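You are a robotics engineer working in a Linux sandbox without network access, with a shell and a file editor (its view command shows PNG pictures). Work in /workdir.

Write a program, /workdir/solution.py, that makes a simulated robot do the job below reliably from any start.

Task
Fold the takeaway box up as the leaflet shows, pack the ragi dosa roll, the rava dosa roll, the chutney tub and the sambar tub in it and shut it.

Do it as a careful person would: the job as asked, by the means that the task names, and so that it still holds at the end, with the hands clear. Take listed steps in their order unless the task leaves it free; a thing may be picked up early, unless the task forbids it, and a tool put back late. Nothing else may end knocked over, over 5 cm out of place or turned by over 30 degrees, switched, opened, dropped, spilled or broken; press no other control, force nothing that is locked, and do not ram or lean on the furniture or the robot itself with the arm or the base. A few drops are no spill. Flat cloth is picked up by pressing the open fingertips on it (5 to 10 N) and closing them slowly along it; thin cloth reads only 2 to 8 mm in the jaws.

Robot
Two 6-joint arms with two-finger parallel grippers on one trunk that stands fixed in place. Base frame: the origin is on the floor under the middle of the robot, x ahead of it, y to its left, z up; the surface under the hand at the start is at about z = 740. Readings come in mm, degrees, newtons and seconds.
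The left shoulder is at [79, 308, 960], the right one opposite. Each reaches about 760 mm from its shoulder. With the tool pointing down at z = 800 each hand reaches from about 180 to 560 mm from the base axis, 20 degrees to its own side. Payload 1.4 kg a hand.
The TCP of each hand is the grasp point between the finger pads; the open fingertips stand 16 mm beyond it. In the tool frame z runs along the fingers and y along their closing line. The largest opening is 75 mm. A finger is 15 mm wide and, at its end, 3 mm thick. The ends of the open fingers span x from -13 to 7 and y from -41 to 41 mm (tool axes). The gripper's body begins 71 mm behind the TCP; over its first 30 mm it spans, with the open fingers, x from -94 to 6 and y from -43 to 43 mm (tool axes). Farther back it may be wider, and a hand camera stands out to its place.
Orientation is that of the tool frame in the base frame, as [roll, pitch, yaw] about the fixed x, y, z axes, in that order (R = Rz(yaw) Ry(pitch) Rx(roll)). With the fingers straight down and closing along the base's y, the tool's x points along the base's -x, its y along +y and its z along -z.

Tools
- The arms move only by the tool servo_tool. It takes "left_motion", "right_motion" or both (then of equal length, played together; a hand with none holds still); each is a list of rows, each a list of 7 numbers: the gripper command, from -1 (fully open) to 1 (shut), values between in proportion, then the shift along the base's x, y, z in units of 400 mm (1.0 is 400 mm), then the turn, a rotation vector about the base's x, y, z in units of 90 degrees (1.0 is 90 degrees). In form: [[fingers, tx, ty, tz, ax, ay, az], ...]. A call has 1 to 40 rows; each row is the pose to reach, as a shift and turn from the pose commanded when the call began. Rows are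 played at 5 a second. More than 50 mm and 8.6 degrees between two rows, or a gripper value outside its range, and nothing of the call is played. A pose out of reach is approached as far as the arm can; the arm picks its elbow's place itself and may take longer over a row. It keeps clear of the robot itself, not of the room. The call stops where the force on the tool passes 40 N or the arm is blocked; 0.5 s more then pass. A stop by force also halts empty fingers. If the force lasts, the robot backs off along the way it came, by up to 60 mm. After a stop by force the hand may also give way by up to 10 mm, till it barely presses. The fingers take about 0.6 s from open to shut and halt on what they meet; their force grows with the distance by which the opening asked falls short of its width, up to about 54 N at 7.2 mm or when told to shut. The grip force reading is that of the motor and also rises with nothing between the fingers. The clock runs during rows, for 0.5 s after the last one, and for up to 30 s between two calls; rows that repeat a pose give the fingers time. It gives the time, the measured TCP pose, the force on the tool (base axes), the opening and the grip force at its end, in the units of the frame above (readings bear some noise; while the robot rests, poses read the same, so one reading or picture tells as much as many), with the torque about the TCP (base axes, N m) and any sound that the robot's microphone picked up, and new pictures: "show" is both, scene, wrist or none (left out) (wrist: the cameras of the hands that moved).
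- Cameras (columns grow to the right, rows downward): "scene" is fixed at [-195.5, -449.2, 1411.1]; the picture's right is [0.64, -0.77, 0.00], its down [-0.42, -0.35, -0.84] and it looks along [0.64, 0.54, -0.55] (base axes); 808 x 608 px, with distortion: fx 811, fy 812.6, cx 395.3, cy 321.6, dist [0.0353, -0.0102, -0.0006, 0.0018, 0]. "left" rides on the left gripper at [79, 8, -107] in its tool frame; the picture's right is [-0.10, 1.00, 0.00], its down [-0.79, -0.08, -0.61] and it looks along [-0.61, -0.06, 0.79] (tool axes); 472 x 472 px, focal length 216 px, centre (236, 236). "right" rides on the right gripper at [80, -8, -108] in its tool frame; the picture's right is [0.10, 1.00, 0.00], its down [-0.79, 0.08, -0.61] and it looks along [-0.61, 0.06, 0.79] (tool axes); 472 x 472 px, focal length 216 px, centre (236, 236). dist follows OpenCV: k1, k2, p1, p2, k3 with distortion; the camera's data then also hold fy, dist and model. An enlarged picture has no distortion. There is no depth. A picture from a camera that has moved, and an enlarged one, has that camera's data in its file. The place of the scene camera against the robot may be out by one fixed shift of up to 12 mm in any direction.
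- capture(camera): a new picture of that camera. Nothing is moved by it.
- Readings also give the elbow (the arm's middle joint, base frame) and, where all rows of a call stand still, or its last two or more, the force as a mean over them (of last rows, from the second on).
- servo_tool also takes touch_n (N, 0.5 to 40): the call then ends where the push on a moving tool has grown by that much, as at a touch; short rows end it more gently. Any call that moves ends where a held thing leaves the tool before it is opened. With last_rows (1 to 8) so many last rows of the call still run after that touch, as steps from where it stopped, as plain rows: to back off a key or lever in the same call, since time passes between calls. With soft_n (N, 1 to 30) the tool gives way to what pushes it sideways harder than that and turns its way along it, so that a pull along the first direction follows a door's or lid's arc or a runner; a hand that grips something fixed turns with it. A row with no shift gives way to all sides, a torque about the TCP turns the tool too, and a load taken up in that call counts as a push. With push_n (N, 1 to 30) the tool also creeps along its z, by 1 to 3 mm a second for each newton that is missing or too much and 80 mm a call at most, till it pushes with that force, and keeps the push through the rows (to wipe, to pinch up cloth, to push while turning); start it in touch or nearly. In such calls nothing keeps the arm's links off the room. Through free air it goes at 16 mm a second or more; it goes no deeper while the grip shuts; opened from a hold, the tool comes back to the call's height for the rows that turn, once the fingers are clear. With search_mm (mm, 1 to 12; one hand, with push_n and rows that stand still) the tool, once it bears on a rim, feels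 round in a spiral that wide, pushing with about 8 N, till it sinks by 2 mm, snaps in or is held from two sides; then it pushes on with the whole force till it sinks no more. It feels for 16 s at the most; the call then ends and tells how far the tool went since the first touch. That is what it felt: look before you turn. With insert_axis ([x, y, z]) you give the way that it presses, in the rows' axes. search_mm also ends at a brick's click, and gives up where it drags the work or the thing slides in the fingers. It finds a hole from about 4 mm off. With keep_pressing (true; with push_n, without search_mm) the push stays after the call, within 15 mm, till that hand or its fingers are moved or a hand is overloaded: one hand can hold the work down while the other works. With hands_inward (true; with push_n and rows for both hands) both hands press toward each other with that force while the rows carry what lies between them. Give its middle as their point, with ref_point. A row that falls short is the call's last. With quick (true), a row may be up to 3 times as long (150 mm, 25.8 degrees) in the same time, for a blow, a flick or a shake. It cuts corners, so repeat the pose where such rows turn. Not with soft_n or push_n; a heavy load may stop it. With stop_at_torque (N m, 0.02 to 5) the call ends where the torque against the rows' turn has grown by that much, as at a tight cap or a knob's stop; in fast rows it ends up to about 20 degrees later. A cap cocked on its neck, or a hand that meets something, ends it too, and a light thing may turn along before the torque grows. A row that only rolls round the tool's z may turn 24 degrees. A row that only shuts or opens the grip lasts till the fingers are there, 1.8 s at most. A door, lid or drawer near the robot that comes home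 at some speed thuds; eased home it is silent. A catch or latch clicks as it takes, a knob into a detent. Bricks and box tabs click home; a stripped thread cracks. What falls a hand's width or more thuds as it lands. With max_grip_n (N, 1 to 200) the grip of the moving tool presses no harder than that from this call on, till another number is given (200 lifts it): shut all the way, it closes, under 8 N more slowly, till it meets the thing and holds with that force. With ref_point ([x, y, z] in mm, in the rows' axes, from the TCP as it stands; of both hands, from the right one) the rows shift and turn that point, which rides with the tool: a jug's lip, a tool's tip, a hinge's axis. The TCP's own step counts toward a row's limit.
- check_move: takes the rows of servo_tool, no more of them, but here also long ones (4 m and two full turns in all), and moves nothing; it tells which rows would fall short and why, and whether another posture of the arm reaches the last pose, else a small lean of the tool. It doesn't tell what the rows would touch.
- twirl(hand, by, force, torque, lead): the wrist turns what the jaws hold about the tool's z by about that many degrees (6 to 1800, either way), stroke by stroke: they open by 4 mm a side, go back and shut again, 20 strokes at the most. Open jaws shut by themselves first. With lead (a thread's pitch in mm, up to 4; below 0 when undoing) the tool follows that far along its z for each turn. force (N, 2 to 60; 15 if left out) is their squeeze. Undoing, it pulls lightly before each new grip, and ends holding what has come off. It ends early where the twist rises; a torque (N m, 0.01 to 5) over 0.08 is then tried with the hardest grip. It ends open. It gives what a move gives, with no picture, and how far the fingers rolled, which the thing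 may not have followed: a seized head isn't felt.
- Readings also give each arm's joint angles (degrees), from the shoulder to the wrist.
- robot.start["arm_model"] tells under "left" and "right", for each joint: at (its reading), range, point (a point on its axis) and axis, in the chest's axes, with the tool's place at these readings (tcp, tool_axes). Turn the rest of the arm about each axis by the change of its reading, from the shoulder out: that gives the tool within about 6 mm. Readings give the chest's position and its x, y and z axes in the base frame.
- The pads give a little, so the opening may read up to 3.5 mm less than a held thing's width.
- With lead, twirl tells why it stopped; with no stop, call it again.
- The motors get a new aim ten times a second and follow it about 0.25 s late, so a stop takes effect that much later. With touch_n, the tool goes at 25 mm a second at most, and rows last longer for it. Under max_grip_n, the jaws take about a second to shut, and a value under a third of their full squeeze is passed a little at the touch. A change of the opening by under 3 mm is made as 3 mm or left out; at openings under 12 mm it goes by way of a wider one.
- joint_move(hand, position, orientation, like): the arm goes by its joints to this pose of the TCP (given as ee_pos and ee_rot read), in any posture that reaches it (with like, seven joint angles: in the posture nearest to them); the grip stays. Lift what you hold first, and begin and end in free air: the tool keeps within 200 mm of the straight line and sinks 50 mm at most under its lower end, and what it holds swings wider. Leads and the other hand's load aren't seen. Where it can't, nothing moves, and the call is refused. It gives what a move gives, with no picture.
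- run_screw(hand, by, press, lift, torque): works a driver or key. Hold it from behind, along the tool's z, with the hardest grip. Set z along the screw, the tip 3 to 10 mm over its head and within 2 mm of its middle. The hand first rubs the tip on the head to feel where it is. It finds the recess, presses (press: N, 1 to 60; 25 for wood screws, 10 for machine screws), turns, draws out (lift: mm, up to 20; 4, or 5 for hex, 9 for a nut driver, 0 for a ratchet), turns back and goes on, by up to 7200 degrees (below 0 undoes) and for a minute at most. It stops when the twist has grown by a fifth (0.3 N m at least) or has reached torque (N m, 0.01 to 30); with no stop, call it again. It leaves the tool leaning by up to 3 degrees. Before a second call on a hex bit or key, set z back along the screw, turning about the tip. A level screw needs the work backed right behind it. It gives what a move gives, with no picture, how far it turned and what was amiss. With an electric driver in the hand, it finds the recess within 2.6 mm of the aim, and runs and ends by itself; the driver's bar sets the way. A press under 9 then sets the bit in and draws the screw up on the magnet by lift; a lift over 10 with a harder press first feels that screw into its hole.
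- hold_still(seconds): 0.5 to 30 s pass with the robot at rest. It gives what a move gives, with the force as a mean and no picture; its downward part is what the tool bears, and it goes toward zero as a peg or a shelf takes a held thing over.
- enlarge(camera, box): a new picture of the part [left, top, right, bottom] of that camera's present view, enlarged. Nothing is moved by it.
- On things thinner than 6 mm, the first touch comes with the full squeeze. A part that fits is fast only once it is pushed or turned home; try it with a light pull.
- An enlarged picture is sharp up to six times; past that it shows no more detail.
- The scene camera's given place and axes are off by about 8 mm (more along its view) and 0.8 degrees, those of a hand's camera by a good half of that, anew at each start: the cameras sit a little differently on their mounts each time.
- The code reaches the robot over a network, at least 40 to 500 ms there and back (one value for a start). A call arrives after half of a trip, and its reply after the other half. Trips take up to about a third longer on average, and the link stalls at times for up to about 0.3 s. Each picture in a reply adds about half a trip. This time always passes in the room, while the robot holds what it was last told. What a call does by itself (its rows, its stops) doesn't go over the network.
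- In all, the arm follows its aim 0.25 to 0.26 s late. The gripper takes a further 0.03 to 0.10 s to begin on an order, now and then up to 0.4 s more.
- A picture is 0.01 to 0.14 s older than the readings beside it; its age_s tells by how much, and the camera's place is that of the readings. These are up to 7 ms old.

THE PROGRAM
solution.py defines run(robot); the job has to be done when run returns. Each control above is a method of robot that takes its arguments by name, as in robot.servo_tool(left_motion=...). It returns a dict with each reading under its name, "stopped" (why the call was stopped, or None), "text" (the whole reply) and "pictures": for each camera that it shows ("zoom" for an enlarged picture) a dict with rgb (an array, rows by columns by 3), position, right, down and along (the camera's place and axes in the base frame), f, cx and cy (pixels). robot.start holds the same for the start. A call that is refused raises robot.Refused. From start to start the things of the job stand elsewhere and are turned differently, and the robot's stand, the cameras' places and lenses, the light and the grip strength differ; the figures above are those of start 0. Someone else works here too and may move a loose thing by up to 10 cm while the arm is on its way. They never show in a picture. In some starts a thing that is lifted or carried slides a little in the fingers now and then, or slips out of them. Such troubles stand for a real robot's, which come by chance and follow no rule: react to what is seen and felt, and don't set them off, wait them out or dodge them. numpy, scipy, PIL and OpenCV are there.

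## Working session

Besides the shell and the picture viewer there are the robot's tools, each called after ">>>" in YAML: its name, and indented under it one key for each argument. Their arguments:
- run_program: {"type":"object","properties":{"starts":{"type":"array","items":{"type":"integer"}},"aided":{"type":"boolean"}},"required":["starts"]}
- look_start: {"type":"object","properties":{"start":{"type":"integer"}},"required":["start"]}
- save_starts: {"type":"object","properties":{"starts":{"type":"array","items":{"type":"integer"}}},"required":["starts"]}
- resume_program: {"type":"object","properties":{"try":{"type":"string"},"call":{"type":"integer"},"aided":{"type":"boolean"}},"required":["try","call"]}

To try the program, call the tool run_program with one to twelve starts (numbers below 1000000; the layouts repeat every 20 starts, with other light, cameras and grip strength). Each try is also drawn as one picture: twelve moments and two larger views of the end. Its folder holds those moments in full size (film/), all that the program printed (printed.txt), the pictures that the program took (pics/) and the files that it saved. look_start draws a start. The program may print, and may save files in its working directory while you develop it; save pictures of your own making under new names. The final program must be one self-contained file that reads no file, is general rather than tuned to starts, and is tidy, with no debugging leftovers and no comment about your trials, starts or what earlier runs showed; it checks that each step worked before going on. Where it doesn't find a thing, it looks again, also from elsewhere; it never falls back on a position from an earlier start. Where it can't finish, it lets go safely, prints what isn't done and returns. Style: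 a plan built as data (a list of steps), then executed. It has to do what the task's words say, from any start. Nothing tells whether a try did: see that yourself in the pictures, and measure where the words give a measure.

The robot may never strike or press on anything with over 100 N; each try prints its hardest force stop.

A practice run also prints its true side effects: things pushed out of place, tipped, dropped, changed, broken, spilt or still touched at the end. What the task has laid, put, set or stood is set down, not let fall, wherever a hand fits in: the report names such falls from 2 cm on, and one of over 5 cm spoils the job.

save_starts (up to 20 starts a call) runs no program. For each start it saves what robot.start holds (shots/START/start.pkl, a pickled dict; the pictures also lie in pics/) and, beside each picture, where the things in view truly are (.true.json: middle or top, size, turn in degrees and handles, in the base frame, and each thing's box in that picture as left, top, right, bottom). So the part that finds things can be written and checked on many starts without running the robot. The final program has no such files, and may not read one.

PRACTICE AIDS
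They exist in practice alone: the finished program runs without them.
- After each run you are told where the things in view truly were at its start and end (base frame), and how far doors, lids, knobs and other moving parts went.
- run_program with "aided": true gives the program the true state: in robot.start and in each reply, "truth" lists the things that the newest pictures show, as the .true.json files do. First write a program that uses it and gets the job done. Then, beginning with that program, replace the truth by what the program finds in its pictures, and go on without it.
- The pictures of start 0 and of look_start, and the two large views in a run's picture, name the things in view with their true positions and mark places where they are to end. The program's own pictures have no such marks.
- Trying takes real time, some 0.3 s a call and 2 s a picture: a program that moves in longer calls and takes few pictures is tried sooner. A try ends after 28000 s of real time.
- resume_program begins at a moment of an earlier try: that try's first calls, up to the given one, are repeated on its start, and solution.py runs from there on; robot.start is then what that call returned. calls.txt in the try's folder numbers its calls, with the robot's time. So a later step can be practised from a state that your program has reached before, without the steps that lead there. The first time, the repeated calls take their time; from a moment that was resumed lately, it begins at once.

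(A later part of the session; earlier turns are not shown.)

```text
truly, parts that move: takeaway box lid flap turns from 90 (shut) to 0 (open) degrees: 0 at the start, -27.9 to 117.3 on the way, 87.5 at the end; takeaway box left lid wing turns from 90 (shut) to 0 (open) degrees: 0 at the start, 0 to 125.4 on the way, 88.1 at the end; takeaway box right front ear turns from 90 (shut) to 0 (open) degrees: -0 at the start, -78.8 to 162.2 on the way, 89.6 at the end; takeaway box right side turns from 90 (shut) to 0 (open) degrees: 0 at the start, 0 to 162 on the way, 91.1 at the end; takeaway box lid turns from 90 (shut) to 0 (open) degrees: 0 at the start, -1.6 to 92.6 on the way, 92.6 at the end; takeaway box right lid wing turns from 90 (shut) to 0 (open) degrees: 0 at the start, 0 to 143.6 on the way, 88.2 at the end; takeaway box front wall turns from 90 (shut) to 0 (open) degrees: -0 at the start, -0 to 90.6 on the way, 89.5 at the end; takeaway box wall top turns from 90 (shut) to 0 (open) degrees: -0 at the start, -0.1 to 97.9 on the way, 90.3 at the end
173s rs 92 (91) | 286s ls 92 (91) | 365s lfe 84 (86) | 426s lbe 85 (84) | 479s rfe 9 (10) | 536s rfe 92 (92) | 606s rbe 39 (40) | 663s rbe 88 (90) | 787s fw 89 (90) | 867s bw 46 (46) | 972s rlw 80 (79) | 1069s llw 68 (68) | 1132s lf 64 (64) | ragi dosa roll: the right hand has no free way
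1212s rdr -1000 | 1260s rdr -5 | 1306s rdr -6 | chutney tub: the box is not where it was
1382s ct -1000 | 1427s ct -2 | sambar tub: the sambar tub is not where it was
1497s st -1000 | 1586s st -7 | 1661s l 101 (72) | 1724s l 90 (93) | The box is folded, packed and shut.

start 100: the program ran to its end; ended at 1814 s after 950 calls; force stops 3, the hardest at 46 N; side effects: none; picture: runs/085_start100/film.png
truly, at the start (base frame, mm): takeaway box middle [418.0, 252.0, 741.0], turned 159.0 degrees; ragi dosa roll middle [458.0, -244.0, 756.0], turned 6.0 degrees; takeaway box inside top [417.0, 251.0, 743.0], turned 159.0 degrees; rava dosa roll middle [518.0, -239.0, 756.0], turned 3.0 degrees; chutney tub middle [290.0, 537.0, 754.0], turned 5.0 degrees; sambar tub middle [439.0, 530.0, 754.0], turned 143.0 degrees; takeaway box right front ear middle [353.0, 410.0, 741.0], turned to -0.0 degrees (shut 90.0, open 0.0); takeaway box right side middle [308.0, 296.0, 741.0], turned to 0.0 degrees (shut 90.0, open 0.0); takeaway box front wall middle [463.0, 367.0, 741.0], turned to -0.0 degrees (shut 90.0, open 0.0); takeaway box wall top middle [474.0, 395.0, 741.0], turned to -0.0 degrees (shut 90.0, open 0.0); takeaway box inner wall middle [485.0, 422.0, 741.0], turned to -0.0 degrees (shut 90.0, open 0.0); takeaway box right back ear middle [263.0, 182.0, 741.0], turned to 0.0 degrees (shut 90.0, open 0.0); takeaway box back wall middle [373.0, 138.0, 741.0], turned to -0.0 degrees (shut 90.0, open 0.0); takeaway box left front ear middle [573.0, 323.0, 741.0], turned to -0.0 degrees (shut 90.0, open 0.0); takeaway box left side middle [528.0, 209.0, 741.0], turned to 0.0 degrees (shut 90.0, open 0.0); steel dosa platter middle [488.0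, -241.0, 744.0], turned 4.0 degrees
truly, at the end (base frame, mm): takeaway box middle [340.0, -39.0, 741.0], turned -97.0 degrees; ragi dosa roll middle [338.0, -99.0, 755.0], turned 84.0 degrees; takeaway box inside top [342.0, -39.0, 743.0], turned -97.0 degrees; rava dosa roll middle [349.0, -51.0, 755.0], turned -97.0 degrees; chutney tub middle [398.0, -3.0, 757.0], turned -56.0 degrees; sambar tub middle [318.0, 2.0, 757.0], turned 87.0 degrees; takeaway box right lid wing middle [449.0, -158.0, 875.0], turned to 30.6 degrees (shut 90.0, open 0.0); steel dosa platter middle [488.0, -241.0, 744.0], turned 4.0 degrees; takeaway box right side middle [329.0, -130.0, 768.0], turned to 89.0 degrees (shut 90.0, open 0.0); takeaway box right back ear middle [426.0, -112.0, 768.0], turned to 88.8 degrees (shut 90.0, open 0.0); takeaway box lid flap middle [454.0, -53.0, 975.0], turned to 57.7 degrees (shut 90.0, open 0.0); takeaway box lid middle [472.0, -55.0, 872.0], turned to 43.0 degrees (shut 90.0, open 0.0); takeaway box left side middle [351.0, 51.0, 768.0], turned to 91.4 degrees (shut 90.0, open 0.0); takeaway box wall top middle [247.0, -28.0, 795.0], turned to 76.5 degrees (shut 90.0, open 0.0); takeaway box inner wall middle [251.0, -28.0, 770.0], turned to 102.6 degrees (shut 90.0, open 0.0); takeaway box front wall middle [244.0, -28.0, 768.0], turned to 89.6 degrees (shut 90.0, open 0.0)
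truly, parts that move: takeaway box right front ear turns from 90 (shut) to 0 (open) degrees: -0 at the start, -78.9 to 161.5 on the way, 89.6 at the end; takeaway box right side turns from 90 (shut) to 0 (open) degrees: 0 at the start, 0 to 161.9 on the way, 89 at the end; takeaway box front wall turns from 90 (shut) to 0 (open) degrees: -0 at the start, -0.1 to 90.5 on the way, 89.6 at the end; takeaway box wall top turns from 90 (shut) to 0 (open) degrees: -0 at the start, -0 to 97.8 on the way, 76.5 at the end; takeaway box inner wall turns from 90 (shut) to 0 (open) degrees: -0 at the start, -0 to 112.3 on the way, 102.6 at the end; takeaway box right back ear turns from 90 (shut) to 0 (open) degrees: 0 at the start, -78.9 to 161.4 on the way, 88.8 at the end; takeaway box back wall turns from 90 (shut) to 0 (open) degrees: -0 at the start, -0.3 to 90.5 on the way, 85.9 at the end; takeaway box left front ear turns from 90 (shut) to 0 (open) degrees: -0 at the start, -78.9 to 156 on the way, 89.6 at the end
146s rs 89 (88) | 235s ls 90 (90) | 292s rfe 87 (89) | 343s lfe 7 (5) | 401s lfe 86 (88) | 454s lbe 78 (78) | 506s lbe 88 (89) | 573s rbe 50 (50) | 642s rbe 90 (89) | front wall: the finger jams against the front
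746s fw 1 (0) | front wall: stopped in row 4 (left hand): the force on the tool passed its limit at 40 N (the readings are from after the stop); the commanded pose is now the measured one
815s fw 1 (0) | 926s fw 87 (90) | 1001s bw 45 (45) | 1081s llw 78 (78) | 1166s rlw 63 (65) | 1220s lf 67 (68) | 1276s rdr -2 | 1320s rdr -3 | 1361s ct -1 | 1401s st -3 | lid: stopped in row 2 (left hand): the force on the tool passed its limit at 45 N (the readings are from after the stop); the commanded pose is now the measured one
1461s l 47 (33) | lid: stopped in row 4 (left hand): the force on the tool passed its limit at 46 N (the readings are from after the stop); the commanded pose is now the measured one
1540s l 47 (32) | 1640s l 42 (39) | 1738s l 33 (42) | 1814s l 31 (43) | Stopped, as it did not come out as it should. Not done: lower the lid, wings inside; shut the lid, flap inside

start 101: the program ran to its end; ended at 1224 s after 648 calls; force stops 0; side effects: none; picture: runs/085_start101/film.png
truly, at the start (base frame, mm): takeaway box middle [394.0, -75.0, 741.0], turned 168.0 degrees; ragi dosa roll middle [465.0, -486.0, 756.0], turned -59.0 degrees; takeaway box inside top [394.0, -77.0, 743.0], turned 168.0 degrees; rava dosa roll middle [494.0, -539.0, 756.0], turned -62.0 degrees; chutney tub middle [604.0, 433.0, 754.0], turned -16.0 degrees; sambar tub middle [348.0, 245.0, 754.0], turned -173.0 degrees; takeaway box right front ear middle [304.0, 69.0, 741.0], turned to -0.0 degrees (shut 90.0, open 0.0); takeaway box wall top middle [425.0, 75.0, 741.0], turned to -0.0 degrees (shut 90.0, open 0.0); takeaway box inner wall middle [431.0, 104.0, 741.0], turned to -0.0 degrees (shut 90.0, open 0.0); takeaway box front wall middle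 [419.0, 46.0, 741.0], turned to -0.0 degrees (shut 90.0, open 0.0); takeaway box right side middle [278.0, -51.0, 741.0], turned to 0.0 degrees (shut 90.0, open 0.0); takeaway box lid middle [344.0, -311.0, 741.0], turned to 0.0 degrees (shut 90.0, open 0.0); takeaway box back wall middle [369.0, -196.0, 741.0], turned to -0.0 degrees (shut 90.0, open 0.0); takeaway box right lid wing middle [238.0, -292.0, 741.0], turned to 0.0 degrees (shut 90.0, open 0.0); takeaway box right back ear middle [253.0, -171.0, 741.0], turned to 0.0 degrees (shut 90.0, open 0.0); takeaway box left lid wing middle [449.0, -337.0, 741.0], turned to 0.0 degrees (shut 90.0, open 0.0)
truly, at the end (base frame, mm): steel dosa platter middle [480.0, -512.0, 744.0], turned -61.0 degrees; takeaway box right side middle [349.0, -89.0, 768.0], turned to 90.5 degrees (shut 90.0, open 0.0); takeaway box right lid wing middle [351.0, -86.0, 771.0], turned to 88.2 degrees (shut 90.0, open 0.0); takeaway box left side middle [376.0, 92.0, 768.0], turned to 89.4 degrees (shut 90.0, open 0.0); takeaway box left lid wing middle [377.0, 88.0, 771.0], turned to 88.0 degrees (shut 90.0, open 0.0); takeaway box left front ear middle [280.0, 77.0, 768.0], turned to 89.6 degrees (shut 90.0, open 0.0); takeaway box wall top middle [270.0, 15.0, 795.0], turned to 90.0 degrees (shut 90.0, open 0.0); takeaway box front wall middle [267.0, 16.0, 768.0], turned to 89.5 degrees (shut 90.0, open 0.0); takeaway box inner wall middle [274.0, 15.0, 768.0], turned to 89.2 degrees (shut 90.0, open 0.0); takeaway box lid flap middle [277.0, 14.0, 768.0], turned to 89.3 degrees (shut 90.0, open 0.0); takeaway box lid middle [367.0, 0.0, 792.0], turned to 91.0 degrees (shut 90.0, open 0.0); takeaway box back wall middle [458.0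, -14.0, 768.0], turned to 90.4 degrees (shut 90.0, open 0.0)
truly, parts that move: takeaway box right front ear turns from 90 (shut) to 0 (open) degrees: -0 at the start, -72.1 to 162.2 on the way, 89.6 at the end; takeaway box wall top turns from 90 (shut) to 0 (open) degrees: -0 at the start, -0 to 98.2 on the way, 90 at the end; takeaway box inner wall turns from 90 (shut) to 0 (open) degrees: -0 at the start, -0 to 111.6 on the way, 89.2 at the end; takeaway box front wall turns from 90 (shut) to 0 (open) degrees: -0 at the start, -0 to 90.5 on the way, 89.5 at the end; takeaway box right side turns from 90 (shut) to 0 (open) degrees: 0 at the start, 0 to 160.7 on the way, 90.5 at the end; takeaway box lid turns from 90 (shut) to 0 (open) degrees: 0 at the start, -1.6 to 91 on the way, 91 at the end; takeaway box back wall turns from 90 (shut) to 0 (open) degrees: -0 at the start, -0.7 to 90.5 on the way, 90.4 at the end; takeaway box right lid wing turns from 90 (shut) to 0 (open) degrees: 0 at the start, 0 to 142.3 on the way, 88.2 at the end
128s ls 89 (89) | 215s rs 89 (89) | 271s lbe 84 (83) | 325s rfe 90 (90) | 399s lfe 86 (87) | 446s rbe 12 (12) | 498s rbe 93 (91) | 604s fw 87 (90) | 723s bw 42 (43) | 823s rlw 79 (78) | 900s llw 72 (70) | 967s lf 69 (68) | 1007s rdr -3 | 1048s rdr -3 | 1087s ct -3 | 1127s st -3 | 1169s l 96 (64) | 1224s l 90 (91) | The box is folded, packed and shut.

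start 104: the program ran to its end; ended at 1582 s after 713 calls; force stops 1, the hardest at 44 N; side effects: parcel roll broken; picture: runs/085_start104/film.png
truly, at the start (base frame, mm): takeaway box middle [378.0, 45.0, 741.0], turned 177.0 degrees; ragi dosa roll middle [561.0, -424.0, 756.0], turned -138.0 degrees; takeaway box inside top [378.0, 43.0, 743.0], turned 177.0 degrees; rava dosa roll middle [516.0, -462.0, 756.0], turned -141.0 degrees; chutney tub middle [393.0, 341.0, 754.0], turned -67.0 degrees; sambar tub middle [485.0, 417.0, 754.0], turned 84.0 degrees; takeaway box lid middle [367.0, -196.0, 741.0], turned to 0.0 degrees (shut 90.0, open 0.0); takeaway box right lid wing middle [259.0, -195.0, 741.0], turned to 0.0 degrees (shut 90.0, open 0.0); takeaway box back wall middle [372.0, -78.0, 741.0], turned to -0.0 degrees (shut 90.0, open 0.0); takeaway box left lid wing middle [475.0, -204.0, 741.0], turned to 0.0 degrees (shut 90.0, open 0.0); takeaway box lid flap middle [362.0, -309.0, 741.0], turned to 0.0 degrees (shut 90.0, open 0.0); takeaway box right back ear middle [254.0, -72.0, 741.0], turned to 0.0 degrees (shut 90.0, open 0.0); takeaway box left back ear middle [490.0, -83.0, 741.0], turned to 0.0 degrees (shut 90.0, open 0.0); takeaway box right side middle [260.0, 50.0, 741.0], turned to 0.0 degrees (shut 90.0, open 0.0); takeaway box right front ear middle [265.0, 172.0, 741.0], turned to -0.0 degrees (shut 90.0, open 0.0); takeaway box front wall middle [383.0, 168.0, 741.0], turned to -0.0 degrees (shut 90.0, open 0.0)
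truly, at the end (base frame, mm): takeaway box middle [360.0, 2.0, 741.0], turned -89.0 degrees; ragi dosa roll middle [554.0, -431.0, 756.0], turned -136.0 degrees; takeaway box inside top [362.0, 2.0, 743.0], turned -89.0 degrees; rava dosa roll middle [516.0, -462.0, 756.0], turned -141.0 degrees; chutney tub middle [393.0, 341.0, 754.0], turned -67.0 degrees; sambar tub middle [485.0, 417.0, 754.0], turned 84.0 degrees; steel dosa platter middle [538.0, -443.0, 744.0], turned -140.0 degrees; takeaway box right side middle [362.0, -90.0, 768.0], turned to 89.6 degrees (shut 90.0, open 0.0); takeaway box left side middle [358.0, 93.0, 768.0], turned to 90.2 degrees (shut 90.0, open 0.0); takeaway box right lid wing middle [509.0, -85.0, 874.0], turned to 79.9 degrees (shut 90.0, open 0.0); takeaway box left lid wing middle [505.0, 97.0, 874.0], turned to 77.3 degrees (shut 90.0, open 0.0); takeaway box right back ear middle [455.0, -58.0, 768.0], turned to 89.3 degrees (shut 90.0, open 0.0); takeaway box left back ear middle [453.0, 66.0, 768.0], turned to 86.9 degrees (shut 90.0, open 0.0); takeaway box wall top middle [266.0, 0.0, 794.0], turned to 93.6 degrees (shut 90.0, open 0.0); takeaway box inner wall middle [270.0, 0.0, 768.0], turned to 85.7 degrees (shut 90.0, open 0.0); takeaway box front wall middle [263.0, 0.0, 768.0], turned to 89.5 degrees (shut 90.0, open 0.0)
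truly, parts that move: takeaway box lid turns from 90 (shut) to 0 (open) degrees: 0 at the start, -1.6 to 65.9 on the way, 29.1 at the end; takeaway box right lid wing turns from 90 (shut) to 0 (open) degrees: 0 at the start, 0 to 141.7 on the way, 79.9 at the end; takeaway box back wall turns from 90 (shut) to 0 (open) degrees: -0 at the start, -0.3 to 90.5 on the way, 42.3 at the end; takeaway box left lid wing turns from 90 (shut) to 0 (open) degrees: 0 at the start, -0.1 to 140.1 on the way, 77.3 at the end; takeaway box lid flap turns from 90 (shut) to 0 (open) degrees: 0 at the start, -29.5 to 119.6 on the way, 66.8 at the end; takeaway box right back ear turns from 90 (shut) to 0 (open) degrees: 0 at the start, -78.8 to 161.8 on the way, 89.3 at the end; takeaway box left back ear turns from 90 (shut) to 0 (open) degrees: 0 at the start, -78.9 to 154.9 on the way, 86.9 at the end; takeaway box right side turns from 90 (shut) to 0 (open) degrees: 0 at the start, 0 to 161.6 on the way, 89.6 at the end
188s ls 93 (92) | 298s rs 93 (91) | 361s lbe 87 (86) | 426s lfe 84 (87) | 480s rfe 4 (8) | 540s rfe 91 (92) | 613s rbe 31 (33) | 669s rbe 90 (90) | 817s fw 87 (90) | back wall: stopped in row 7 (left hand): the force on the tool passed its limit at 44 N (the readings are from after the stop); the commanded pose is now the measured one
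928s bw 44 (43) | 1021s rlw 81 (80) | 1119s llw 80 (78) | 1180s lf 70 (67) | ragi dosa roll: the ragi dosa roll is not in the jaws
1250s rdr -1000 | ragi dosa roll: the ragi dosa roll is not in the jaws
1303s rdr -1000 | ragi dosa roll: the ragi dosa roll is not in the jaws
1356s rdr -1000 | ragi dosa roll: the ragi dosa roll is not in the jaws
1410s rdr -1000 | ragi dosa roll: the ragi dosa roll is not in the jaws
1462s rdr -1000 | ragi dosa roll: the ragi dosa roll is not in the jaws
1515s rdr -1000 | ragi dosa roll: the ragi dosa roll is not in the jaws
1582s rdr -1000 | Stopped, as it did not come out as it should. Not done: pack the ragi dosa roll; pack the rava dosa roll; pack the chutney tub; pack the sambar tub; lower the lid, wings inside; shut the lid, flap inside

start 105: the program ran to its end; ended at 1853 s after 793 calls; force stops 0; side effects: none; picture: runs/085_start105/film.png
truly, at the start (base frame, mm): takeaway box middle [407.0, 28.0, 741.0], turned 161.0 degrees; ragi dosa roll middle [550.0, -489.0, 756.0], turned -71.0 degrees; takeaway box inside top [406.0, 26.0, 743.0], turned 161.0 degrees; rava dosa roll middle [568.0, -547.0, 756.0], turned -74.0 degrees; chutney tub middle [325.0, 354.0, 754.0], turned 168.0 degrees; sambar tub middle [636.0, 238.0, 754.0], turned 30.0 degrees; takeaway box lid middle [328.0, -200.0, 741.0], turned to 0.0 degrees (shut 90.0, open 0.0); takeaway box right lid wing middle [224.0, -168.0, 741.0], turned to 0.0 degrees (shut 90.0, open 0.0); takeaway box lid flap middle [290.0, -308.0, 741.0], turned to 0.0 degrees (shut 90.0, open 0.0); takeaway box back wall middle [366.0, -89.0, 741.0], turned to -0.0 degrees (shut 90.0, open 0.0); takeaway box right back ear middle [255.0, -50.0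, 742.0], turned to 0.0 degrees (shut 90.0, open 0.0); takeaway box left lid wing middle [428.0, -239.0, 741.0], turned to 0.0 degrees (shut 90.0, open 0.0); takeaway box left back ear middle [478.0, -127.0, 742.0], turned to 0.0 degrees (shut 90.0, open 0.0); takeaway box right front ear middle [335.0, 182.0, 741.0], turned to 0.0 degrees (shut 90.0, open 0.0); takeaway box inner wall middle [466.0, 200.0, 741.0], turned to 0.0 degrees (shut 90.0, open 0.0); takeaway box right side middle [295.0, 66.0, 741.0], turned to -0.0 degrees (shut 90.0, open 0.0)
truly, at the end (base frame, mm): takeaway box middle [376.0, -7.0, 741.0], turned -97.0 degrees; steel dosa platter middle [559.0, -518.0, 744.0], turned -73.0 degrees; takeaway box right side middle [365.0, -98.0, 768.0], turned to 90.0 degrees (shut 90.0, open 0.0); takeaway box right lid wing middle [367.0, -94.0, 773.0], turned to 88.1 degrees (shut 90.0, open 0.0); takeaway box left side middle [386.0, 84.0, 768.0], turned to 89.9 degrees (shut 90.0, open 0.0); takeaway box left lid wing middle [387.0, 80.0, 773.0], turned to 88.1 degrees (shut 90.0, open 0.0); takeaway box left front ear middle [290.0, 66.0, 768.0], turned to 89.6 degrees (shut 90.0, open 0.0); takeaway box lid middle [380.0, -8.0, 794.0], turned to 90.3 degrees (shut 90.0, open 0.0); takeaway box wall top middle [283.0, 4.0, 794.0], turned to 93.4 degrees (shut 90.0, open 0.0); takeaway box front wall middle [279.0, 4.0, 768.0], turned to 89.5 degrees (shut 90.0, open 0.0); takeaway box lid flap middle [290.0, 3.0, 770.0], turned to 89.9 degrees (shut 90.0, open 0.0); takeaway box inner wall middle [287.0, 3.0, 768.0], turned to 85.8 degrees (shut 90.0, open 0.0); takeaway box back wall middle [471.0, -18.0, 768.0], turned to 90.3 degrees (shut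 90.0, open 0.0)
truly, parts that move: takeaway box lid turns from 90 (shut) to 0 (open) degrees: 0 at the start, -1.6 to 90.3 on the way, 90.3 at the end; takeaway box right lid wing turns from 90 (shut) to 0 (open) degrees: 0 at the start, 0 to 134.2 on the way, 88.1 at the end; takeaway box lid flap turns from 90 (shut) to 0 (open) degrees: 0 at the start, -30 to 111.2 on the way, 89.9 at the end; takeaway box back wall turns from 90 (shut) to 0 (open) degrees: -0 at the start, -3 to 90.5 on the way, 90.3 at the end; takeaway box right back ear turns from 90 (shut) to 0 (open) degrees: 0 at the start, -78.6 to 163.3 on the way, 90 at the end; takeaway box left lid wing turns from 90 (shut) to 0 (open) degrees: 0 at the start, 0 to 134.7 on the way, 88.1 at the end; takeaway box left back ear turns from 90 (shut) to 0 (open) degrees: 0 at the start, -78.5 to 154.7 on the way, 89.8 at the end; takeaway box right front ear turns from 90 (shut) to 0 (open) degrees: 0 at the start, -75.2 to 163 on the way, 89.6 at the end
right side: the finger slipped off the wall's edge
151s rs 1 (2) | 248s rs 94 (92) | 368s ls 91 (91) | 434s lfe 85 (88) | 491s rfe 11 (15) | 553s rfe 93 (93) | 619s lbe 88 (87) | 694s rbe 31 (31) | 754s rbe 91 (91) | 888s fw 88 (90) | 977s bw 45 (46) | 1064s llw 42 (40) | 1127s rlw 41 (44) | 1208s rlw 74 (75) | 1294s llw 77 (76) | 1402s lf 52 (54) | 1516s lf 62 (62) | 1586s rdr -2 | 1640s rdr -2 | 1689s ct -4 | 1736s st -2 | 1786s l 101 (67) | 1853s l 89 (90) | The box is folded, packed and shut.

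start 106: the program ran to its end; ended at 1816 s after 844 calls; force stops 0; side effects: none; picture: runs/085_start106/film.png
truly, at the start (base frame, mm): takeaway box middle [321.0, 159.0, 741.0], turned 171.0 degrees; ragi dosa roll middle [362.0, -323.0, 756.0], turned 116.0 degrees; takeaway box inside top [321.0, 158.0, 743.0], turned 171.0 degrees; rava dosa roll middle [337.0, -268.0, 756.0], turned 113.0 degrees; chutney tub middle [481.0, 442.0, 754.0], turned -121.0 degrees; sambar tub middle [399.0, 592.0, 754.0], turned -62.0 degrees; takeaway box front wall middle [340.0, 281.0, 741.0], turned to -0.0 degrees (shut 90.0, open 0.0); takeaway box wall top middle [344.0, 311.0, 741.0], turned to -0.0 degrees (shut 90.0, open 0.0); takeaway box right front ear middle [223.0, 298.0, 741.0], turned to -0.0 degrees (shut 90.0, open 0.0); takeaway box inner wall middle [349.0, 340.0, 741.0], turned to -0.0 degrees (shut 90.0, open 0.0); takeaway box right side middle [205.0, 177.0, 741.0], turned to -0.0 degrees (shut 90.0, open 0.0); takeaway box lid middle [285.0, -79.0, 741.0], turned to 0.0 degrees (shut 90.0, open 0.0); takeaway box back wall middle [303.0, 38.0, 741.0], turned to -0.0 degrees (shut 90.0, open 0.0); takeaway box left front ear middle [456.0, 263.0, 741.0], turned to -0.0 degrees (shut 90.0, open 0.0); takeaway box right lid wing middle [178.0, -66.0, 741.0], turned to 0.0 degrees (shut 90.0, open 0.0); takeaway box left side middle [438.0, 142.0, 741.0], turned to 0.0 degrees (shut 90.0, open 0.0)
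truly, at the end (base frame, mm): takeaway box middle [348.0, -12.0, 741.0], turned -89.0 degrees; steel dosa platter middle [353.0, -300.0, 744.0], turned 111.0 degrees; takeaway box right side middle [349.0, -104.0, 768.0], turned to 89.6 degrees (shut 90.0, open 0.0); takeaway box right lid wing middle [352.0, -100.0, 772.0], turned to 88.0 degrees (shut 90.0, open 0.0); takeaway box left side middle [347.0, 79.0, 768.0], turned to 90.6 degrees (shut 90.0, open 0.0); takeaway box left lid wing middle [350.0, 76.0, 772.0], turned to 88.2 degrees (shut 90.0, open 0.0); takeaway box wall top middle [254.0, -13.0, 794.0], turned to 93.4 degrees (shut 90.0, open 0.0); takeaway box lid middle [354.0, -12.0, 793.0], turned to 92.7 degrees (shut 90.0, open 0.0); takeaway box lid flap middle [262.0, -13.0, 769.0], turned to 87.2 degrees (shut 90.0, open 0.0); takeaway box inner wall middle [258.0, -13.0, 768.0], turned to 85.8 degrees (shut 90.0, open 0.0); takeaway box front wall middle [251.0, -13.0, 768.0], turned to 89.5 degrees (shut 90.0, open 0.0); leaflet middle [685.0, 240.0, 873.0], turned -75.0 degrees; takeaway box back wall middle [445.0, -11.0, 768.0], turned to 88.3 degrees (shut 90.0, open 0.0)
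truly, parts that move: takeaway box front wall turns from 90 (shut) to 0 (open) degrees: -0 at the start, -0 to 90.5 on the way, 89.5 at the end; takeaway box wall top turns from 90 (shut) to 0 (open) degrees: -0 at the start, -0 to 97.8 on the way, 93.4 at the end; takeaway box right front ear turns from 90 (shut) to 0 (open) degrees: -0 at the start, -72.9 to 163.1 on the way, 89.6 at the end; takeaway box inner wall turns from 90 (shut) to 0 (open) degrees: -0 at the start, -0 to 110.9 on the way, 85.8 at the end; takeaway box right side turns from 90 (shut) to 0 (open) degrees: -0 at the start, -0 to 161.2 on the way, 89.6 at the end; takeaway box lid turns from 90 (shut) to 0 (open) degrees: 0 at the start, -1.5 to 92.7 on the way, 92.7 at the end; takeaway box back wall turns from 90 (shut) to 0 (open) degrees: -0 at the start, -1.1 to 90.5 on the way, 88.3 at the end; takeaway box left front ear turns from 90 (shut) to 0 (open) degrees: -0 at the start, -78.9 to 158 on the way, 89.6 at the end
136s ls 91 (91) | 231s rs 90 (89) | 291s rfe 89 (90) | 346s lbe 74 (74) | 400s lbe 82 (82) | 475s lbe 87 (87) | 554s lfe 7 (7) | 615s lfe 88 (89) | 695s rbe 50 (50) | 765s rbe 90 (89) | front wall: the right hand fell short
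915s fw 87 (90) | 996s bw 44 (43) | 1076s rlw 75 (74) | 1155s llw 36 (35) | 1227s llw 72 (73) | 1279s lf 51 (52) | 1376s lf 60 (61) | 1463s lf 64 (64) | 1548s rdr -7 | 1618s rdr -3 | 1665s ct -2 | 1711s st -2 | 1758s l 98 (69) | 1816s l 90 (93) | The box is folded, packed and shut.

start 114: the program ran to its end; ended at 1646 s after 851 calls; force stops 0; side effects: none; picture: runs/085_start114/film.png
truly, at the start (base frame, mm): takeaway box middle [349.0, 88.0, 741.0], turned -173.0 degrees; ragi dosa roll middle [450.0, -393.0, 756.0], turned -126.0 degrees; takeaway box inside top [350.0, 87.0, 743.0], turned -173.0 degrees; rava dosa roll middle [413.0, -440.0, 756.0], turned -129.0 degrees; chutney tub middle [236.0, 367.0, 754.0], turned -177.0 degrees; sambar tub middle [341.0, 463.0, 754.0], turned -121.0 degrees; takeaway box front wall middle [333.0, 211.0, 741.0], turned to -0.0 degrees (shut 90.0, open 0.0); takeaway box wall top middle [329.0, 240.0, 741.0], turned to -0.0 degrees (shut 90.0, open 0.0); takeaway box left front ear middle [450.0, 225.0, 741.0], turned to -0.0 degrees (shut 90.0, open 0.0); takeaway box inner wall middle [326.0, 269.0, 741.0], turned to -0.0 degrees (shut 90.0, open 0.0); takeaway box left side middle [467.0, 104.0, 741.0], turned to 0.0 degrees (shut 90.0, open 0.0); takeaway box right front ear middle [216.0, 195.0, 741.0], turned to -0.0 degrees (shut 90.0, open 0.0); takeaway box right side middle [232.0, 73.0, 741.0], turned to 0.0 degrees (shut 90.0, open 0.0); takeaway box right lid wing middle [274.0, -168.0, 741.0], turned to 0.0 degrees (shut 90.0, open 0.0); takeaway box lid middle [381.0, -151.0, 741.0], turned to 0.0 degrees (shut 90.0, open 0.0); takeaway box right back ear middle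 [248.0, -48.0, 741.0], turned to 0.0 degrees (shut 90.0, open 0.0)
truly, at the end (base frame, mm): steel dosa platter middle [450.0, -424.0, 744.0], turned -136.0 degrees; takeaway box left side middle [339.0, 88.0, 768.0], turned to 90.2 degrees (shut 90.0, open 0.0); takeaway box left lid wing middle [341.0, 85.0, 773.0], turned to 88.1 degrees (shut 90.0, open 0.0); takeaway box right side middle [359.0, -93.0, 768.0], turned to 90.0 degrees (shut 90.0, open 0.0); takeaway box right lid wing middle [360.0, -89.0, 773.0], turned to 88.1 degrees (shut 90.0, open 0.0); takeaway box wall top middle [256.0, -13.0, 795.0], turned to 84.9 degrees (shut 90.0, open 0.0); takeaway box lid middle [354.0, -2.0, 794.0], turned to 90.1 degrees (shut 90.0, open 0.0); takeaway box lid flap middle [263.0, -12.0, 771.0], turned to 90.2 degrees (shut 90.0, open 0.0); takeaway box inner wall middle [260.0, -12.0, 769.0], turned to 94.3 degrees (shut 90.0, open 0.0); takeaway box front wall middle [253.0, -13.0, 768.0], turned to 89.5 degrees (shut 90.0, open 0.0); takeaway box back wall middle [445.0, 8.0, 768.0], turned to 90.4 degrees (shut 90.0, open 0.0)
truly, parts that move: takeaway box front wall turns from 90 (shut) to 0 (open) degrees: -0 at the start, -0 to 90.6 on the way, 89.5 at the end; takeaway box wall top turns from 90 (shut) to 0 (open) degrees: -0 at the start, -0.1 to 97.5 on the way, 84.9 at the end; takeaway box left front ear turns from 90 (shut) to 0 (open) degrees: -0 at the start, -69.6 to 161 on the way, 89.6 at the end; takeaway box inner wall turns from 90 (shut) to 0 (open) degrees: -0 at the start, -0 to 107.6 on the way, 94.3 at the end; takeaway box left side turns from 90 (shut) to 0 (open) degrees: 0 at the start, 0 to 160.2 on the way, 90.2 at the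 end; takeaway box right front ear turns from 90 (shut) to 0 (open) degrees: -0 at the start, -78.9 to 161 on the way, 89.6 at the end; takeaway box right side turns from 90 (shut) to 0 (open) degrees: 0 at the start, 0 to 161.9 on the way, 90 at the end; takeaway box right lid wing turns from 90 (shut) to 0 (open) degrees: 0 at the start, 0 to 128.6 on the way, 88.1 at the end
164s ls 90 (90) | right side: the finger slipped off the wall's edge
264s rs 7 (0) | right side: the finger slipped off the wall's edge
341s rs 6 (0) | right side: the finger slipped off the wall's edge
424s rs -4 (0) | right side: the finger slipped off the wall's edge
507s rs -5 (1) | 604s rs 92 (90) | 665s rfe 85 (89) | 720s lfe 5 (4) | 778s lfe 88 (91) | 853s lbe 84 (83) | 920s rbe 31 (31) | 974s rbe 92 (90) | 1090s fw 87 (90) | 1152s bw 45 (43) | 1239s rlw 72 (70) | 1312s llw 79 (78) | 1371s lf 67 (67) | 1412s rdr -6 | 1453s rdr -5 | 1496s ct -2 | 1539s st -2 | 1585s l 100 (66) | 1645s l 90 (90) | The box is folded, packed and shut.

start 115: the program ran to its end; ended at 1636 s after 762 calls; force stops 0; side effects: none; picture: runs/085_start115/film.png
truly, at the start (base frame, mm): takeaway box middle [303.0, 106.0, 741.0], turned -169.0 degrees; ragi dosa roll middle [453.0, -520.0, 756.0], turned 41.0 degrees; takeaway box inside top [303.0, 104.0, 743.0], turned -169.0 degrees; rava dosa roll middle [500.0, -482.0, 756.0], turned 38.0 degrees; chutney tub middle [419.0, 357.0, 754.0], turned 10.0 degrees; sambar tub middle [637.0, 362.0, 754.0], turned -13.0 degrees; takeaway box lid middle [350.0, -130.0, 741.0], turned to 0.0 degrees (shut 90.0, open 0.0); takeaway box lid flap middle [372.0, -242.0, 741.0], turned to 0.0 degrees (shut 90.0, open 0.0); takeaway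 box left side middle [419.0, 129.0, 741.0], turned to 0.0 degrees (shut 90.0, open 0.0); takeaway box left front ear middle [394.0, 249.0, 741.0], turned to -0.0 degrees (shut 90.0, open 0.0); takeaway box front wall middle [279.0, 227.0, 741.0], turned to -0.0 degrees (shut 90.0, open 0.0); takeaway box right lid wing middle [245.0, -155.0, 741.0], turned to 0.0 degrees (shut 90.0, open 0.0); takeaway box wall top middle [273.0, 256.0, 741.0], turned to -0.0 degrees (shut 90.0, open 0.0); takeaway box left lid wing middle [457.0, -113.0, 741.0], turned to 0.0 degrees (shut 90.0, open 0.0); takeaway box inner wall middle [267.0, 285.0, 741.0], turned to -0.0 degrees (shut 90.0, open 0.0); takeaway box back wall middle [327.0, -15.0, 741.0], turned to -0.0 degrees (shut 90.0, open 0.0)
truly, at the end (base frame, mm): takeaway box middle [343.0, -3.0, 741.0], turned -92.0 degrees; ragi dosa roll middle [336.0, -64.0, 755.0], turned 88.0 degrees; takeaway box inside top [345.0, -3.0, 743.0], turned -92.0 degrees; rava dosa roll middle [345.0, -14.0, 755.0], turned 89.0 degrees; chutney tub middle [387.0, 41.0, 757.0], turned -52.0 degrees; sambar tub middle [313.0, 47.0, 757.0], turned -113.0 degrees; steel dosa platter middle [477.0, -501.0, 744.0], turned 39.0 degrees; takeaway box right side middle [341.0, -95.0, 768.0], turned to 89.6 degrees (shut 90.0, open 0.0); takeaway box left side middle [345.0, 88.0, 768.0], turned to 90.4 degrees (shut 90.0, open 0.0); takeaway box right back ear middle [435.0, -68.0, 768.0], turned to 89.2 degrees (shut 90.0, open 0.0); takeaway box left back ear middle [439.0, 56.0, 768.0], turned to 86.9 degrees (shut 90.0, open 0.0); takeaway box right lid wing middle [541.0, -103.0, 846.0], turned to 70.5 degrees (shut 90.0, open 0.0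); takeaway box left lid wing middle [547.0, 87.0, 846.0], turned to 66.0 degrees (shut 90.0, open 0.0); takeaway box wall top middle [250.0, -1.0, 794.0], turned to 92.1 degrees (shut 90.0, open 0.0); takeaway box inner wall middle [253.0, -1.0, 768.0], turned to 87.1 degrees (shut 90.0, open 0.0); takeaway box front wall middle [246.0, -1.0, 768.0], turned to 89.5 degrees (shut 90.0, open 0.0)
truly, parts that move: takeaway box lid turns from 90 (shut) to 0 (open) degrees: 0 at the start, -1.5 to 33.4 on the way, 9.8 at the end; takeaway box lid flap turns from 90 (shut) to 0 (open) degrees: 0 at the start, -18.6 to 121.7 on the way, 65.7 at the end; takeaway box left side turns from 90 (shut) to 0 (open) degrees: 0 at the start, 0 to 160.5 on the way, 90.4 at the end; takeaway box left front ear turns from 90 (shut) to 0 (open) degrees: -0 at the start, -72.2 to 158 on the way, 89.6 at the end; takeaway box front wall turns from 90 (shut) to 0 (open) degrees: -0 at the start, -0 to 90.5 on the way, 89.5 at the end; takeaway box right lid wing turns from 90 (shut) to 0 (open) degrees: 0 at the start, 0 to 129.6 on the way, 70.5 at the end; takeaway box wall top turns from 90 (shut) to 0 (open) degrees: -0 at the start, -0.1 to 98.3 on the way, 92.1 at the end; takeaway box left lid wing turns from 90 (shut) to 0 (open) degrees: 0 at the start, 0 to 122.2 on the way, 66 at the end
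159s rs 91 (89) | 259s ls 90 (89) | 308s rfe 2 (5) | 363s rfe 92 (91) | 437s lbe 87 (87) | 494s lfe 86 (88) | 543s rbe 30 (32) | 595s rbe 90 (90) | 725s fw 89 (90) | 845s bw 37 (38) | 948s rlw 72 (71) | 1017s llw 68 (66) | 1120s lf 69 (66) | 1204s rdr -6 | 1248s rdr -3 | 1293s ct -3 | 1336s st -4 | lid: the box is not where it was
1390s l 32 (10) | lid: the box is not where it was
1447s l 33 (10) | lid: the box is not where it was
1510s l 33 (10) | lid: the box is not where it was
1572s l 34 (10) | lid: the box is not where it was
1636s l 34 (10) | Stopped, as it did not come out as it should. Not done: lower the lid, wings inside; shut the lid, flap inside

start 117: the program ran to its end; ended at 1710 s after 929 calls; force stops 2, the hardest at 40 N; side effects: none; picture: runs/085_start117/film.png
truly, at the start (base frame, mm): takeaway box middle [338.0, -127.0, 741.0], turned 20.0 degrees; ragi dosa roll middle [330.0, -481.0, 756.0], turned -19.0 degrees; takeaway box inside top [337.0, -126.0, 743.0], turned 20.0 degrees; rava dosa roll middle [386.0, -502.0, 756.0], turned -22.0 degrees; chutney tub middle [357.0, 353.0, 754.0], turned 21.0 degrees; sambar tub middle [540.0, 306.0, 754.0], turned 11.0 degrees; takeaway box front wall middle [379.0, -244.0, 741.0], turned to -0.0 degrees (shut 90.0, open 0.0); takeaway box wall top middle [389.0, -272.0, 741.0], turned to -0.0 degrees (shut 90.0, open 0.0); takeaway box inner wall middle [399.0, -299.0, 741.0], turned to -0.0 degrees (shut 90.0, open 0.0); takeaway box left front ear middle [267.0, -282.0, 741.0], turned to -0.0 degrees (shut 90.0, open 0.0); takeaway box right front ear middle [490.0, -203.0, 741.0], turned to -0.0 degrees (shut 90.0, open 0.0); takeaway box left side middle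 [226.0, -167.0, 741.0], turned to 0.0 degrees (shut 90.0, open 0.0); takeaway box right side middle [449.0, -88.0, 741.0], turned to 0.0 degrees (shut 90.0, open 0.0); takeaway box lid flap middle [219.0, 207.0, 741.0], turned to 0.0 degrees (shut 90.0, open 0.0); steel dosa platter middle [358.0, -492.0, 744.0], turned -21.0 degrees; takeaway box back wall middle [296.0, -11.0, 741.0], turned to -0.0 degrees (shut 90.0, open 0.0)
truly, at the end (base frame, mm): takeaway box inside top [386.0, -13.0, 743.0], turned -91.0 degrees; steel dosa platter middle [358.0, -492.0, 744.0], turned -21.0 degrees; takeaway box right side middle [383.0, -105.0, 768.0], turned to 90.2 degrees (shut 90.0, open 0.0); takeaway box left side middle [386.0, 78.0, 768.0], turned to 89.7 degrees (shut 90.0, open 0.0); takeaway box right front ear middle [290.0, -74.0, 768.0], turned to 89.6 degrees (shut 90.0, open 0.0); takeaway box left lid wing middle [388.0, 74.0, 770.0], turned to 88.1 degrees (shut 90.0, open 0.0); takeaway box wall top middle [291.0, -12.0, 795.0], turned to 88.5 degrees (shut 90.0, open 0.0); takeaway box inner wall middle [295.0, -12.0, 769.0], turned to 90.8 degrees (shut 90.0, open 0.0); takeaway box front wall middle [288.0, -12.0, 768.0], turned to 89.5 degrees (shut 90.0, open 0.0); takeaway box lid middle [390.0, -13.0, 791.0], turned to 91.9 degrees (shut 90.0, open 0.0); takeaway box lid flap middle [298.0, -12.0, 766.0], turned to 88.3 degrees (shut 90.0, open 0.0)
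truly, parts that move: takeaway box front wall turns from 90 (shut) to 0 (open) degrees: -0 at the start, -0 to 90.5 on the way, 89.5 at the end; takeaway box wall top turns from 90 (shut) to 0 (open) degrees: -0 at the start, -0 to 97.6 on the way, 88.5 at the end; takeaway box inner wall turns from 90 (shut) to 0 (open) degrees: -0 at the start, -0 to 111.3 on the way, 90.8 at the end; takeaway box left front ear turns from 90 (shut) to 0 (open) degrees: -0 at the start, -78.9 to 163.5 on the way, 89.6 at the end; takeaway box right front ear turns from 90 (shut) to 0 (open) degrees: -0 at the start, -78.8 to 155.7 on the way, 89.6 at the end; takeaway box left side turns from 90 (shut) to 0 (open) degrees: 0 at the start, 0 to 161.5 on the way, 89.7 at the end; takeaway box right side turns from 90 (shut) to 0 (open) degrees: 0 at the start, 0 to 161.7 on the way, 90.2 at the end; takeaway box lid flap turns from 90 (shut) to 0 (open) degrees: 0 at the start, -23.3 to 129.8 on the way, 88.3 at the end
147s ls 68 (67) | 210s ls 90 (88) | 306s rs 89 (89) | 362s lfe 91 (90) | 417s rbe 82 (82) | 475s rfe 87 (88) | 522s rbe 85 (86) | 584s lbe 30 (31) | 637s lbe 89 (89) | front wall: the finger jams against the front
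717s fw 3 (1) | front wall: stopped in row 4 (right hand): the force on the tool passed its limit at 40 N (the readings are from after the stop); the commanded pose is now the measured one
778s fw 2 (1) | front wall: stopped in row 4 (right hand): the force on the tool passed its limit at 40 N (the readings are from after the stop); the commanded pose is now the measured one
842s fw 2 (1) | 945s fw 88 (90) | 1002s bw 45 (45) | 1080s llw 48 (48) | 1136s rlw 39 (45) | 1208s llw 78 (78) | 1285s rlw 78 (75) | 1345s lf 64 (63) | ragi dosa roll: stopped in row 5 (right hand): the held thing left the tool; the commanded pose is now the measured one
1392s rdr -1000 | 1432s rdr -11 | 1473s rdr -4 | 1513s ct -1 | 1554s st -5 | 1611s l 94 (65) | lid: the left hand fell short
1648s l 65 (65) | 1710s l 89 (92) | The box is folded, packed and shut.

start 118: the program ran to its end; ended at 1398 s after 596 calls; force stops 0; side effects: none; picture: runs/085_start118/film.png
truly, at the start (base frame, mm): takeaway box middle [391.0, 151.0, 741.0], turned 148.0 degrees; ragi dosa roll middle [405.0, -401.0, 756.0], turned -173.0 degrees; takeaway box inside top [390.0, 150.0, 743.0], turned 148.0 degrees; rava dosa roll middle [345.0, -406.0, 756.0], turned -176.0 degrees; chutney tub middle [389.0, 494.0, 754.0], turned 30.0 degrees; sambar tub middle [556.0, 358.0, 754.0], turned -9.0 degrees; steel dosa platter middle [375.0, -404.0, 744.0], turned -175.0 degrees; takeaway box right front ear middle [357.0, 318.0, 741.0], turned to -0.0 degrees (shut 90.0, open 0.0); takeaway box lid flap middle [200.0, -148.0, 741.0], turned to 0.0 degrees (shut 90.0, open 0.0); takeaway box right side middle [291.0, 214.0, 741.0], turned to 0.0 degrees (shut 90.0, open 0.0);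 takeaway box left lid wing middle [350.0, -113.0, 741.0], turned to 0.0 degrees (shut 90.0, open 0.0); takeaway box inner wall middle [489.0, 305.0, 741.0], turned to -0.0 degrees (shut 90.0, open 0.0); takeaway box wall top middle [473.0, 280.0, 741.0], turned to -0.0 degrees (shut 90.0, open 0.0); takeaway box front wall middle [457.0, 255.0, 741.0], turned to -0.0 degrees (shut 90.0, open 0.0); takeaway box lid middle [261.0, -53.0, 741.0], turned to 0.0 degrees (shut 90.0, open 0.0); takeaway box right back ear middle [225.0, 111.0, 741.0], turned to 0.0 degrees (shut 90.0, open 0.0)
truly, at the end (base frame, mm): takeaway box middle [359.0, -16.0, 741.0], turned -72.0 degrees; ragi dosa roll middle [405.0, -401.0, 756.0], turned -173.0 degrees; takeaway box inside top [361.0, -15.0, 743.0], turned -72.0 degrees; rava dosa roll middle [345.0, -406.0, 756.0], turned -176.0 degrees; sambar tub middle [556.0, 358.0, 754.0], turned -9.0 degrees; steel dosa platter middle [375.0, -404.0, 744.0], turned -175.0 degrees; takeaway box left lid wing middle [442.0, 111.0, 874.0], turned to 68.8 degrees (shut 90.0, open 0.0); takeaway box right side middle [388.0, -103.0, 768.0], turned to 89.1 degrees (shut 90.0, open 0.0); takeaway box left side middle [330.0, 71.0, 768.0], turned to 89.7 degrees (shut 90.0, open 0.0); takeaway box left back ear middle [427.0, 72.0, 768.0], turned to 91.9 degrees (shut 90.0, open 0.0); takeaway box wall top middle [270.0, -45.0, 795.0], turned to 86.5 degrees (shut 90.0, open 0.0); takeaway box front wall middle [267.0, -46.0, 768.0], turned to 89.5 degrees (shut 90.0, open 0.0); takeaway box inner wall middle [274.0, -44.0, 769.0], turned to 92.7 degrees (shut 90.0, open 0.0); takeaway box right lid wing middle [499.0, -66.0, 874.0], turned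 to 76.7 degrees (shut 90.0, open 0.0); takeaway box lid middle [490.0, 27.0, 870.0], turned to 43.9 degrees (shut 90.0, open 0.0); takeaway box lid flap middle [481.0, 25.0, 980.0], turned to 34.3 degrees (shut 90.0, open 0.0)
truly, parts that move: takeaway box right front ear turns from 90 (shut) to 0 (open) degrees: -0 at the start, -72.3 to 161.5 on the way, 89.6 at the end; takeaway box lid flap turns from 90 (shut) to 0 (open) degrees: 0 at the start, -28.8 to 71.3 on the way, 34.3 at the end; takeaway box right side turns from 90 (shut) to 0 (open) degrees: 0 at the start, 0 to 160.6 on the way, 89.1 at the end; takeaway box left lid wing turns from 90 (shut) to 0 (open) degrees: 0 at the start, -2.6 to 125.6 on the way, 68.8 at the end; takeaway box inner wall turns from 90 (shut) to 0 (open) degrees: -0 at the start, -0 to 106.6 on the way, 92.7 at the end; takeaway box wall top turns from 90 (shut) to 0 (open) degrees: -0 at the start, -0 to 97.8 on the way, 86.5 at the end; takeaway box front wall turns from 90 (shut) to 0 (open) degrees: -0 at the start, -0 to 90.5 on the way, 89.5 at the end; takeaway box lid turns from 90 (shut) to 0 (open) degrees: 0 at the start, -1.6 to 80.3 on the way, 43.9 at the end
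143s rs 91 (90) | 250s ls 91 (91) | 313s rfe 91 (90) | 373s lbe 79 (79) | 432s lbe 91 (93) | 515s lfe 86 (88) | 570s rbe 36 (35) | 628s rbe 92 (90) | 757s fw 90 (90) | 822s bw 43 (45) | 929s llw 70 (69) | 1017s rlw 75 (77) | lid flap: the box is not where it was
1080s lf -9 (-13) | lid flap: the right hand fell short
1189s lf 35 (34) | lid flap: the box is not where it was
1293s lf 36 (34) | lid flap: the box is not where it was
1397s lf 37 (34) | Stopped, as it did not come out as it should. Not done: fold the lid's flap; pack the ragi dosa roll; pack the rava dosa roll; pack the chutney tub; pack the sambar tub; lower the lid, wings inside; shut the lid, flap inside
```

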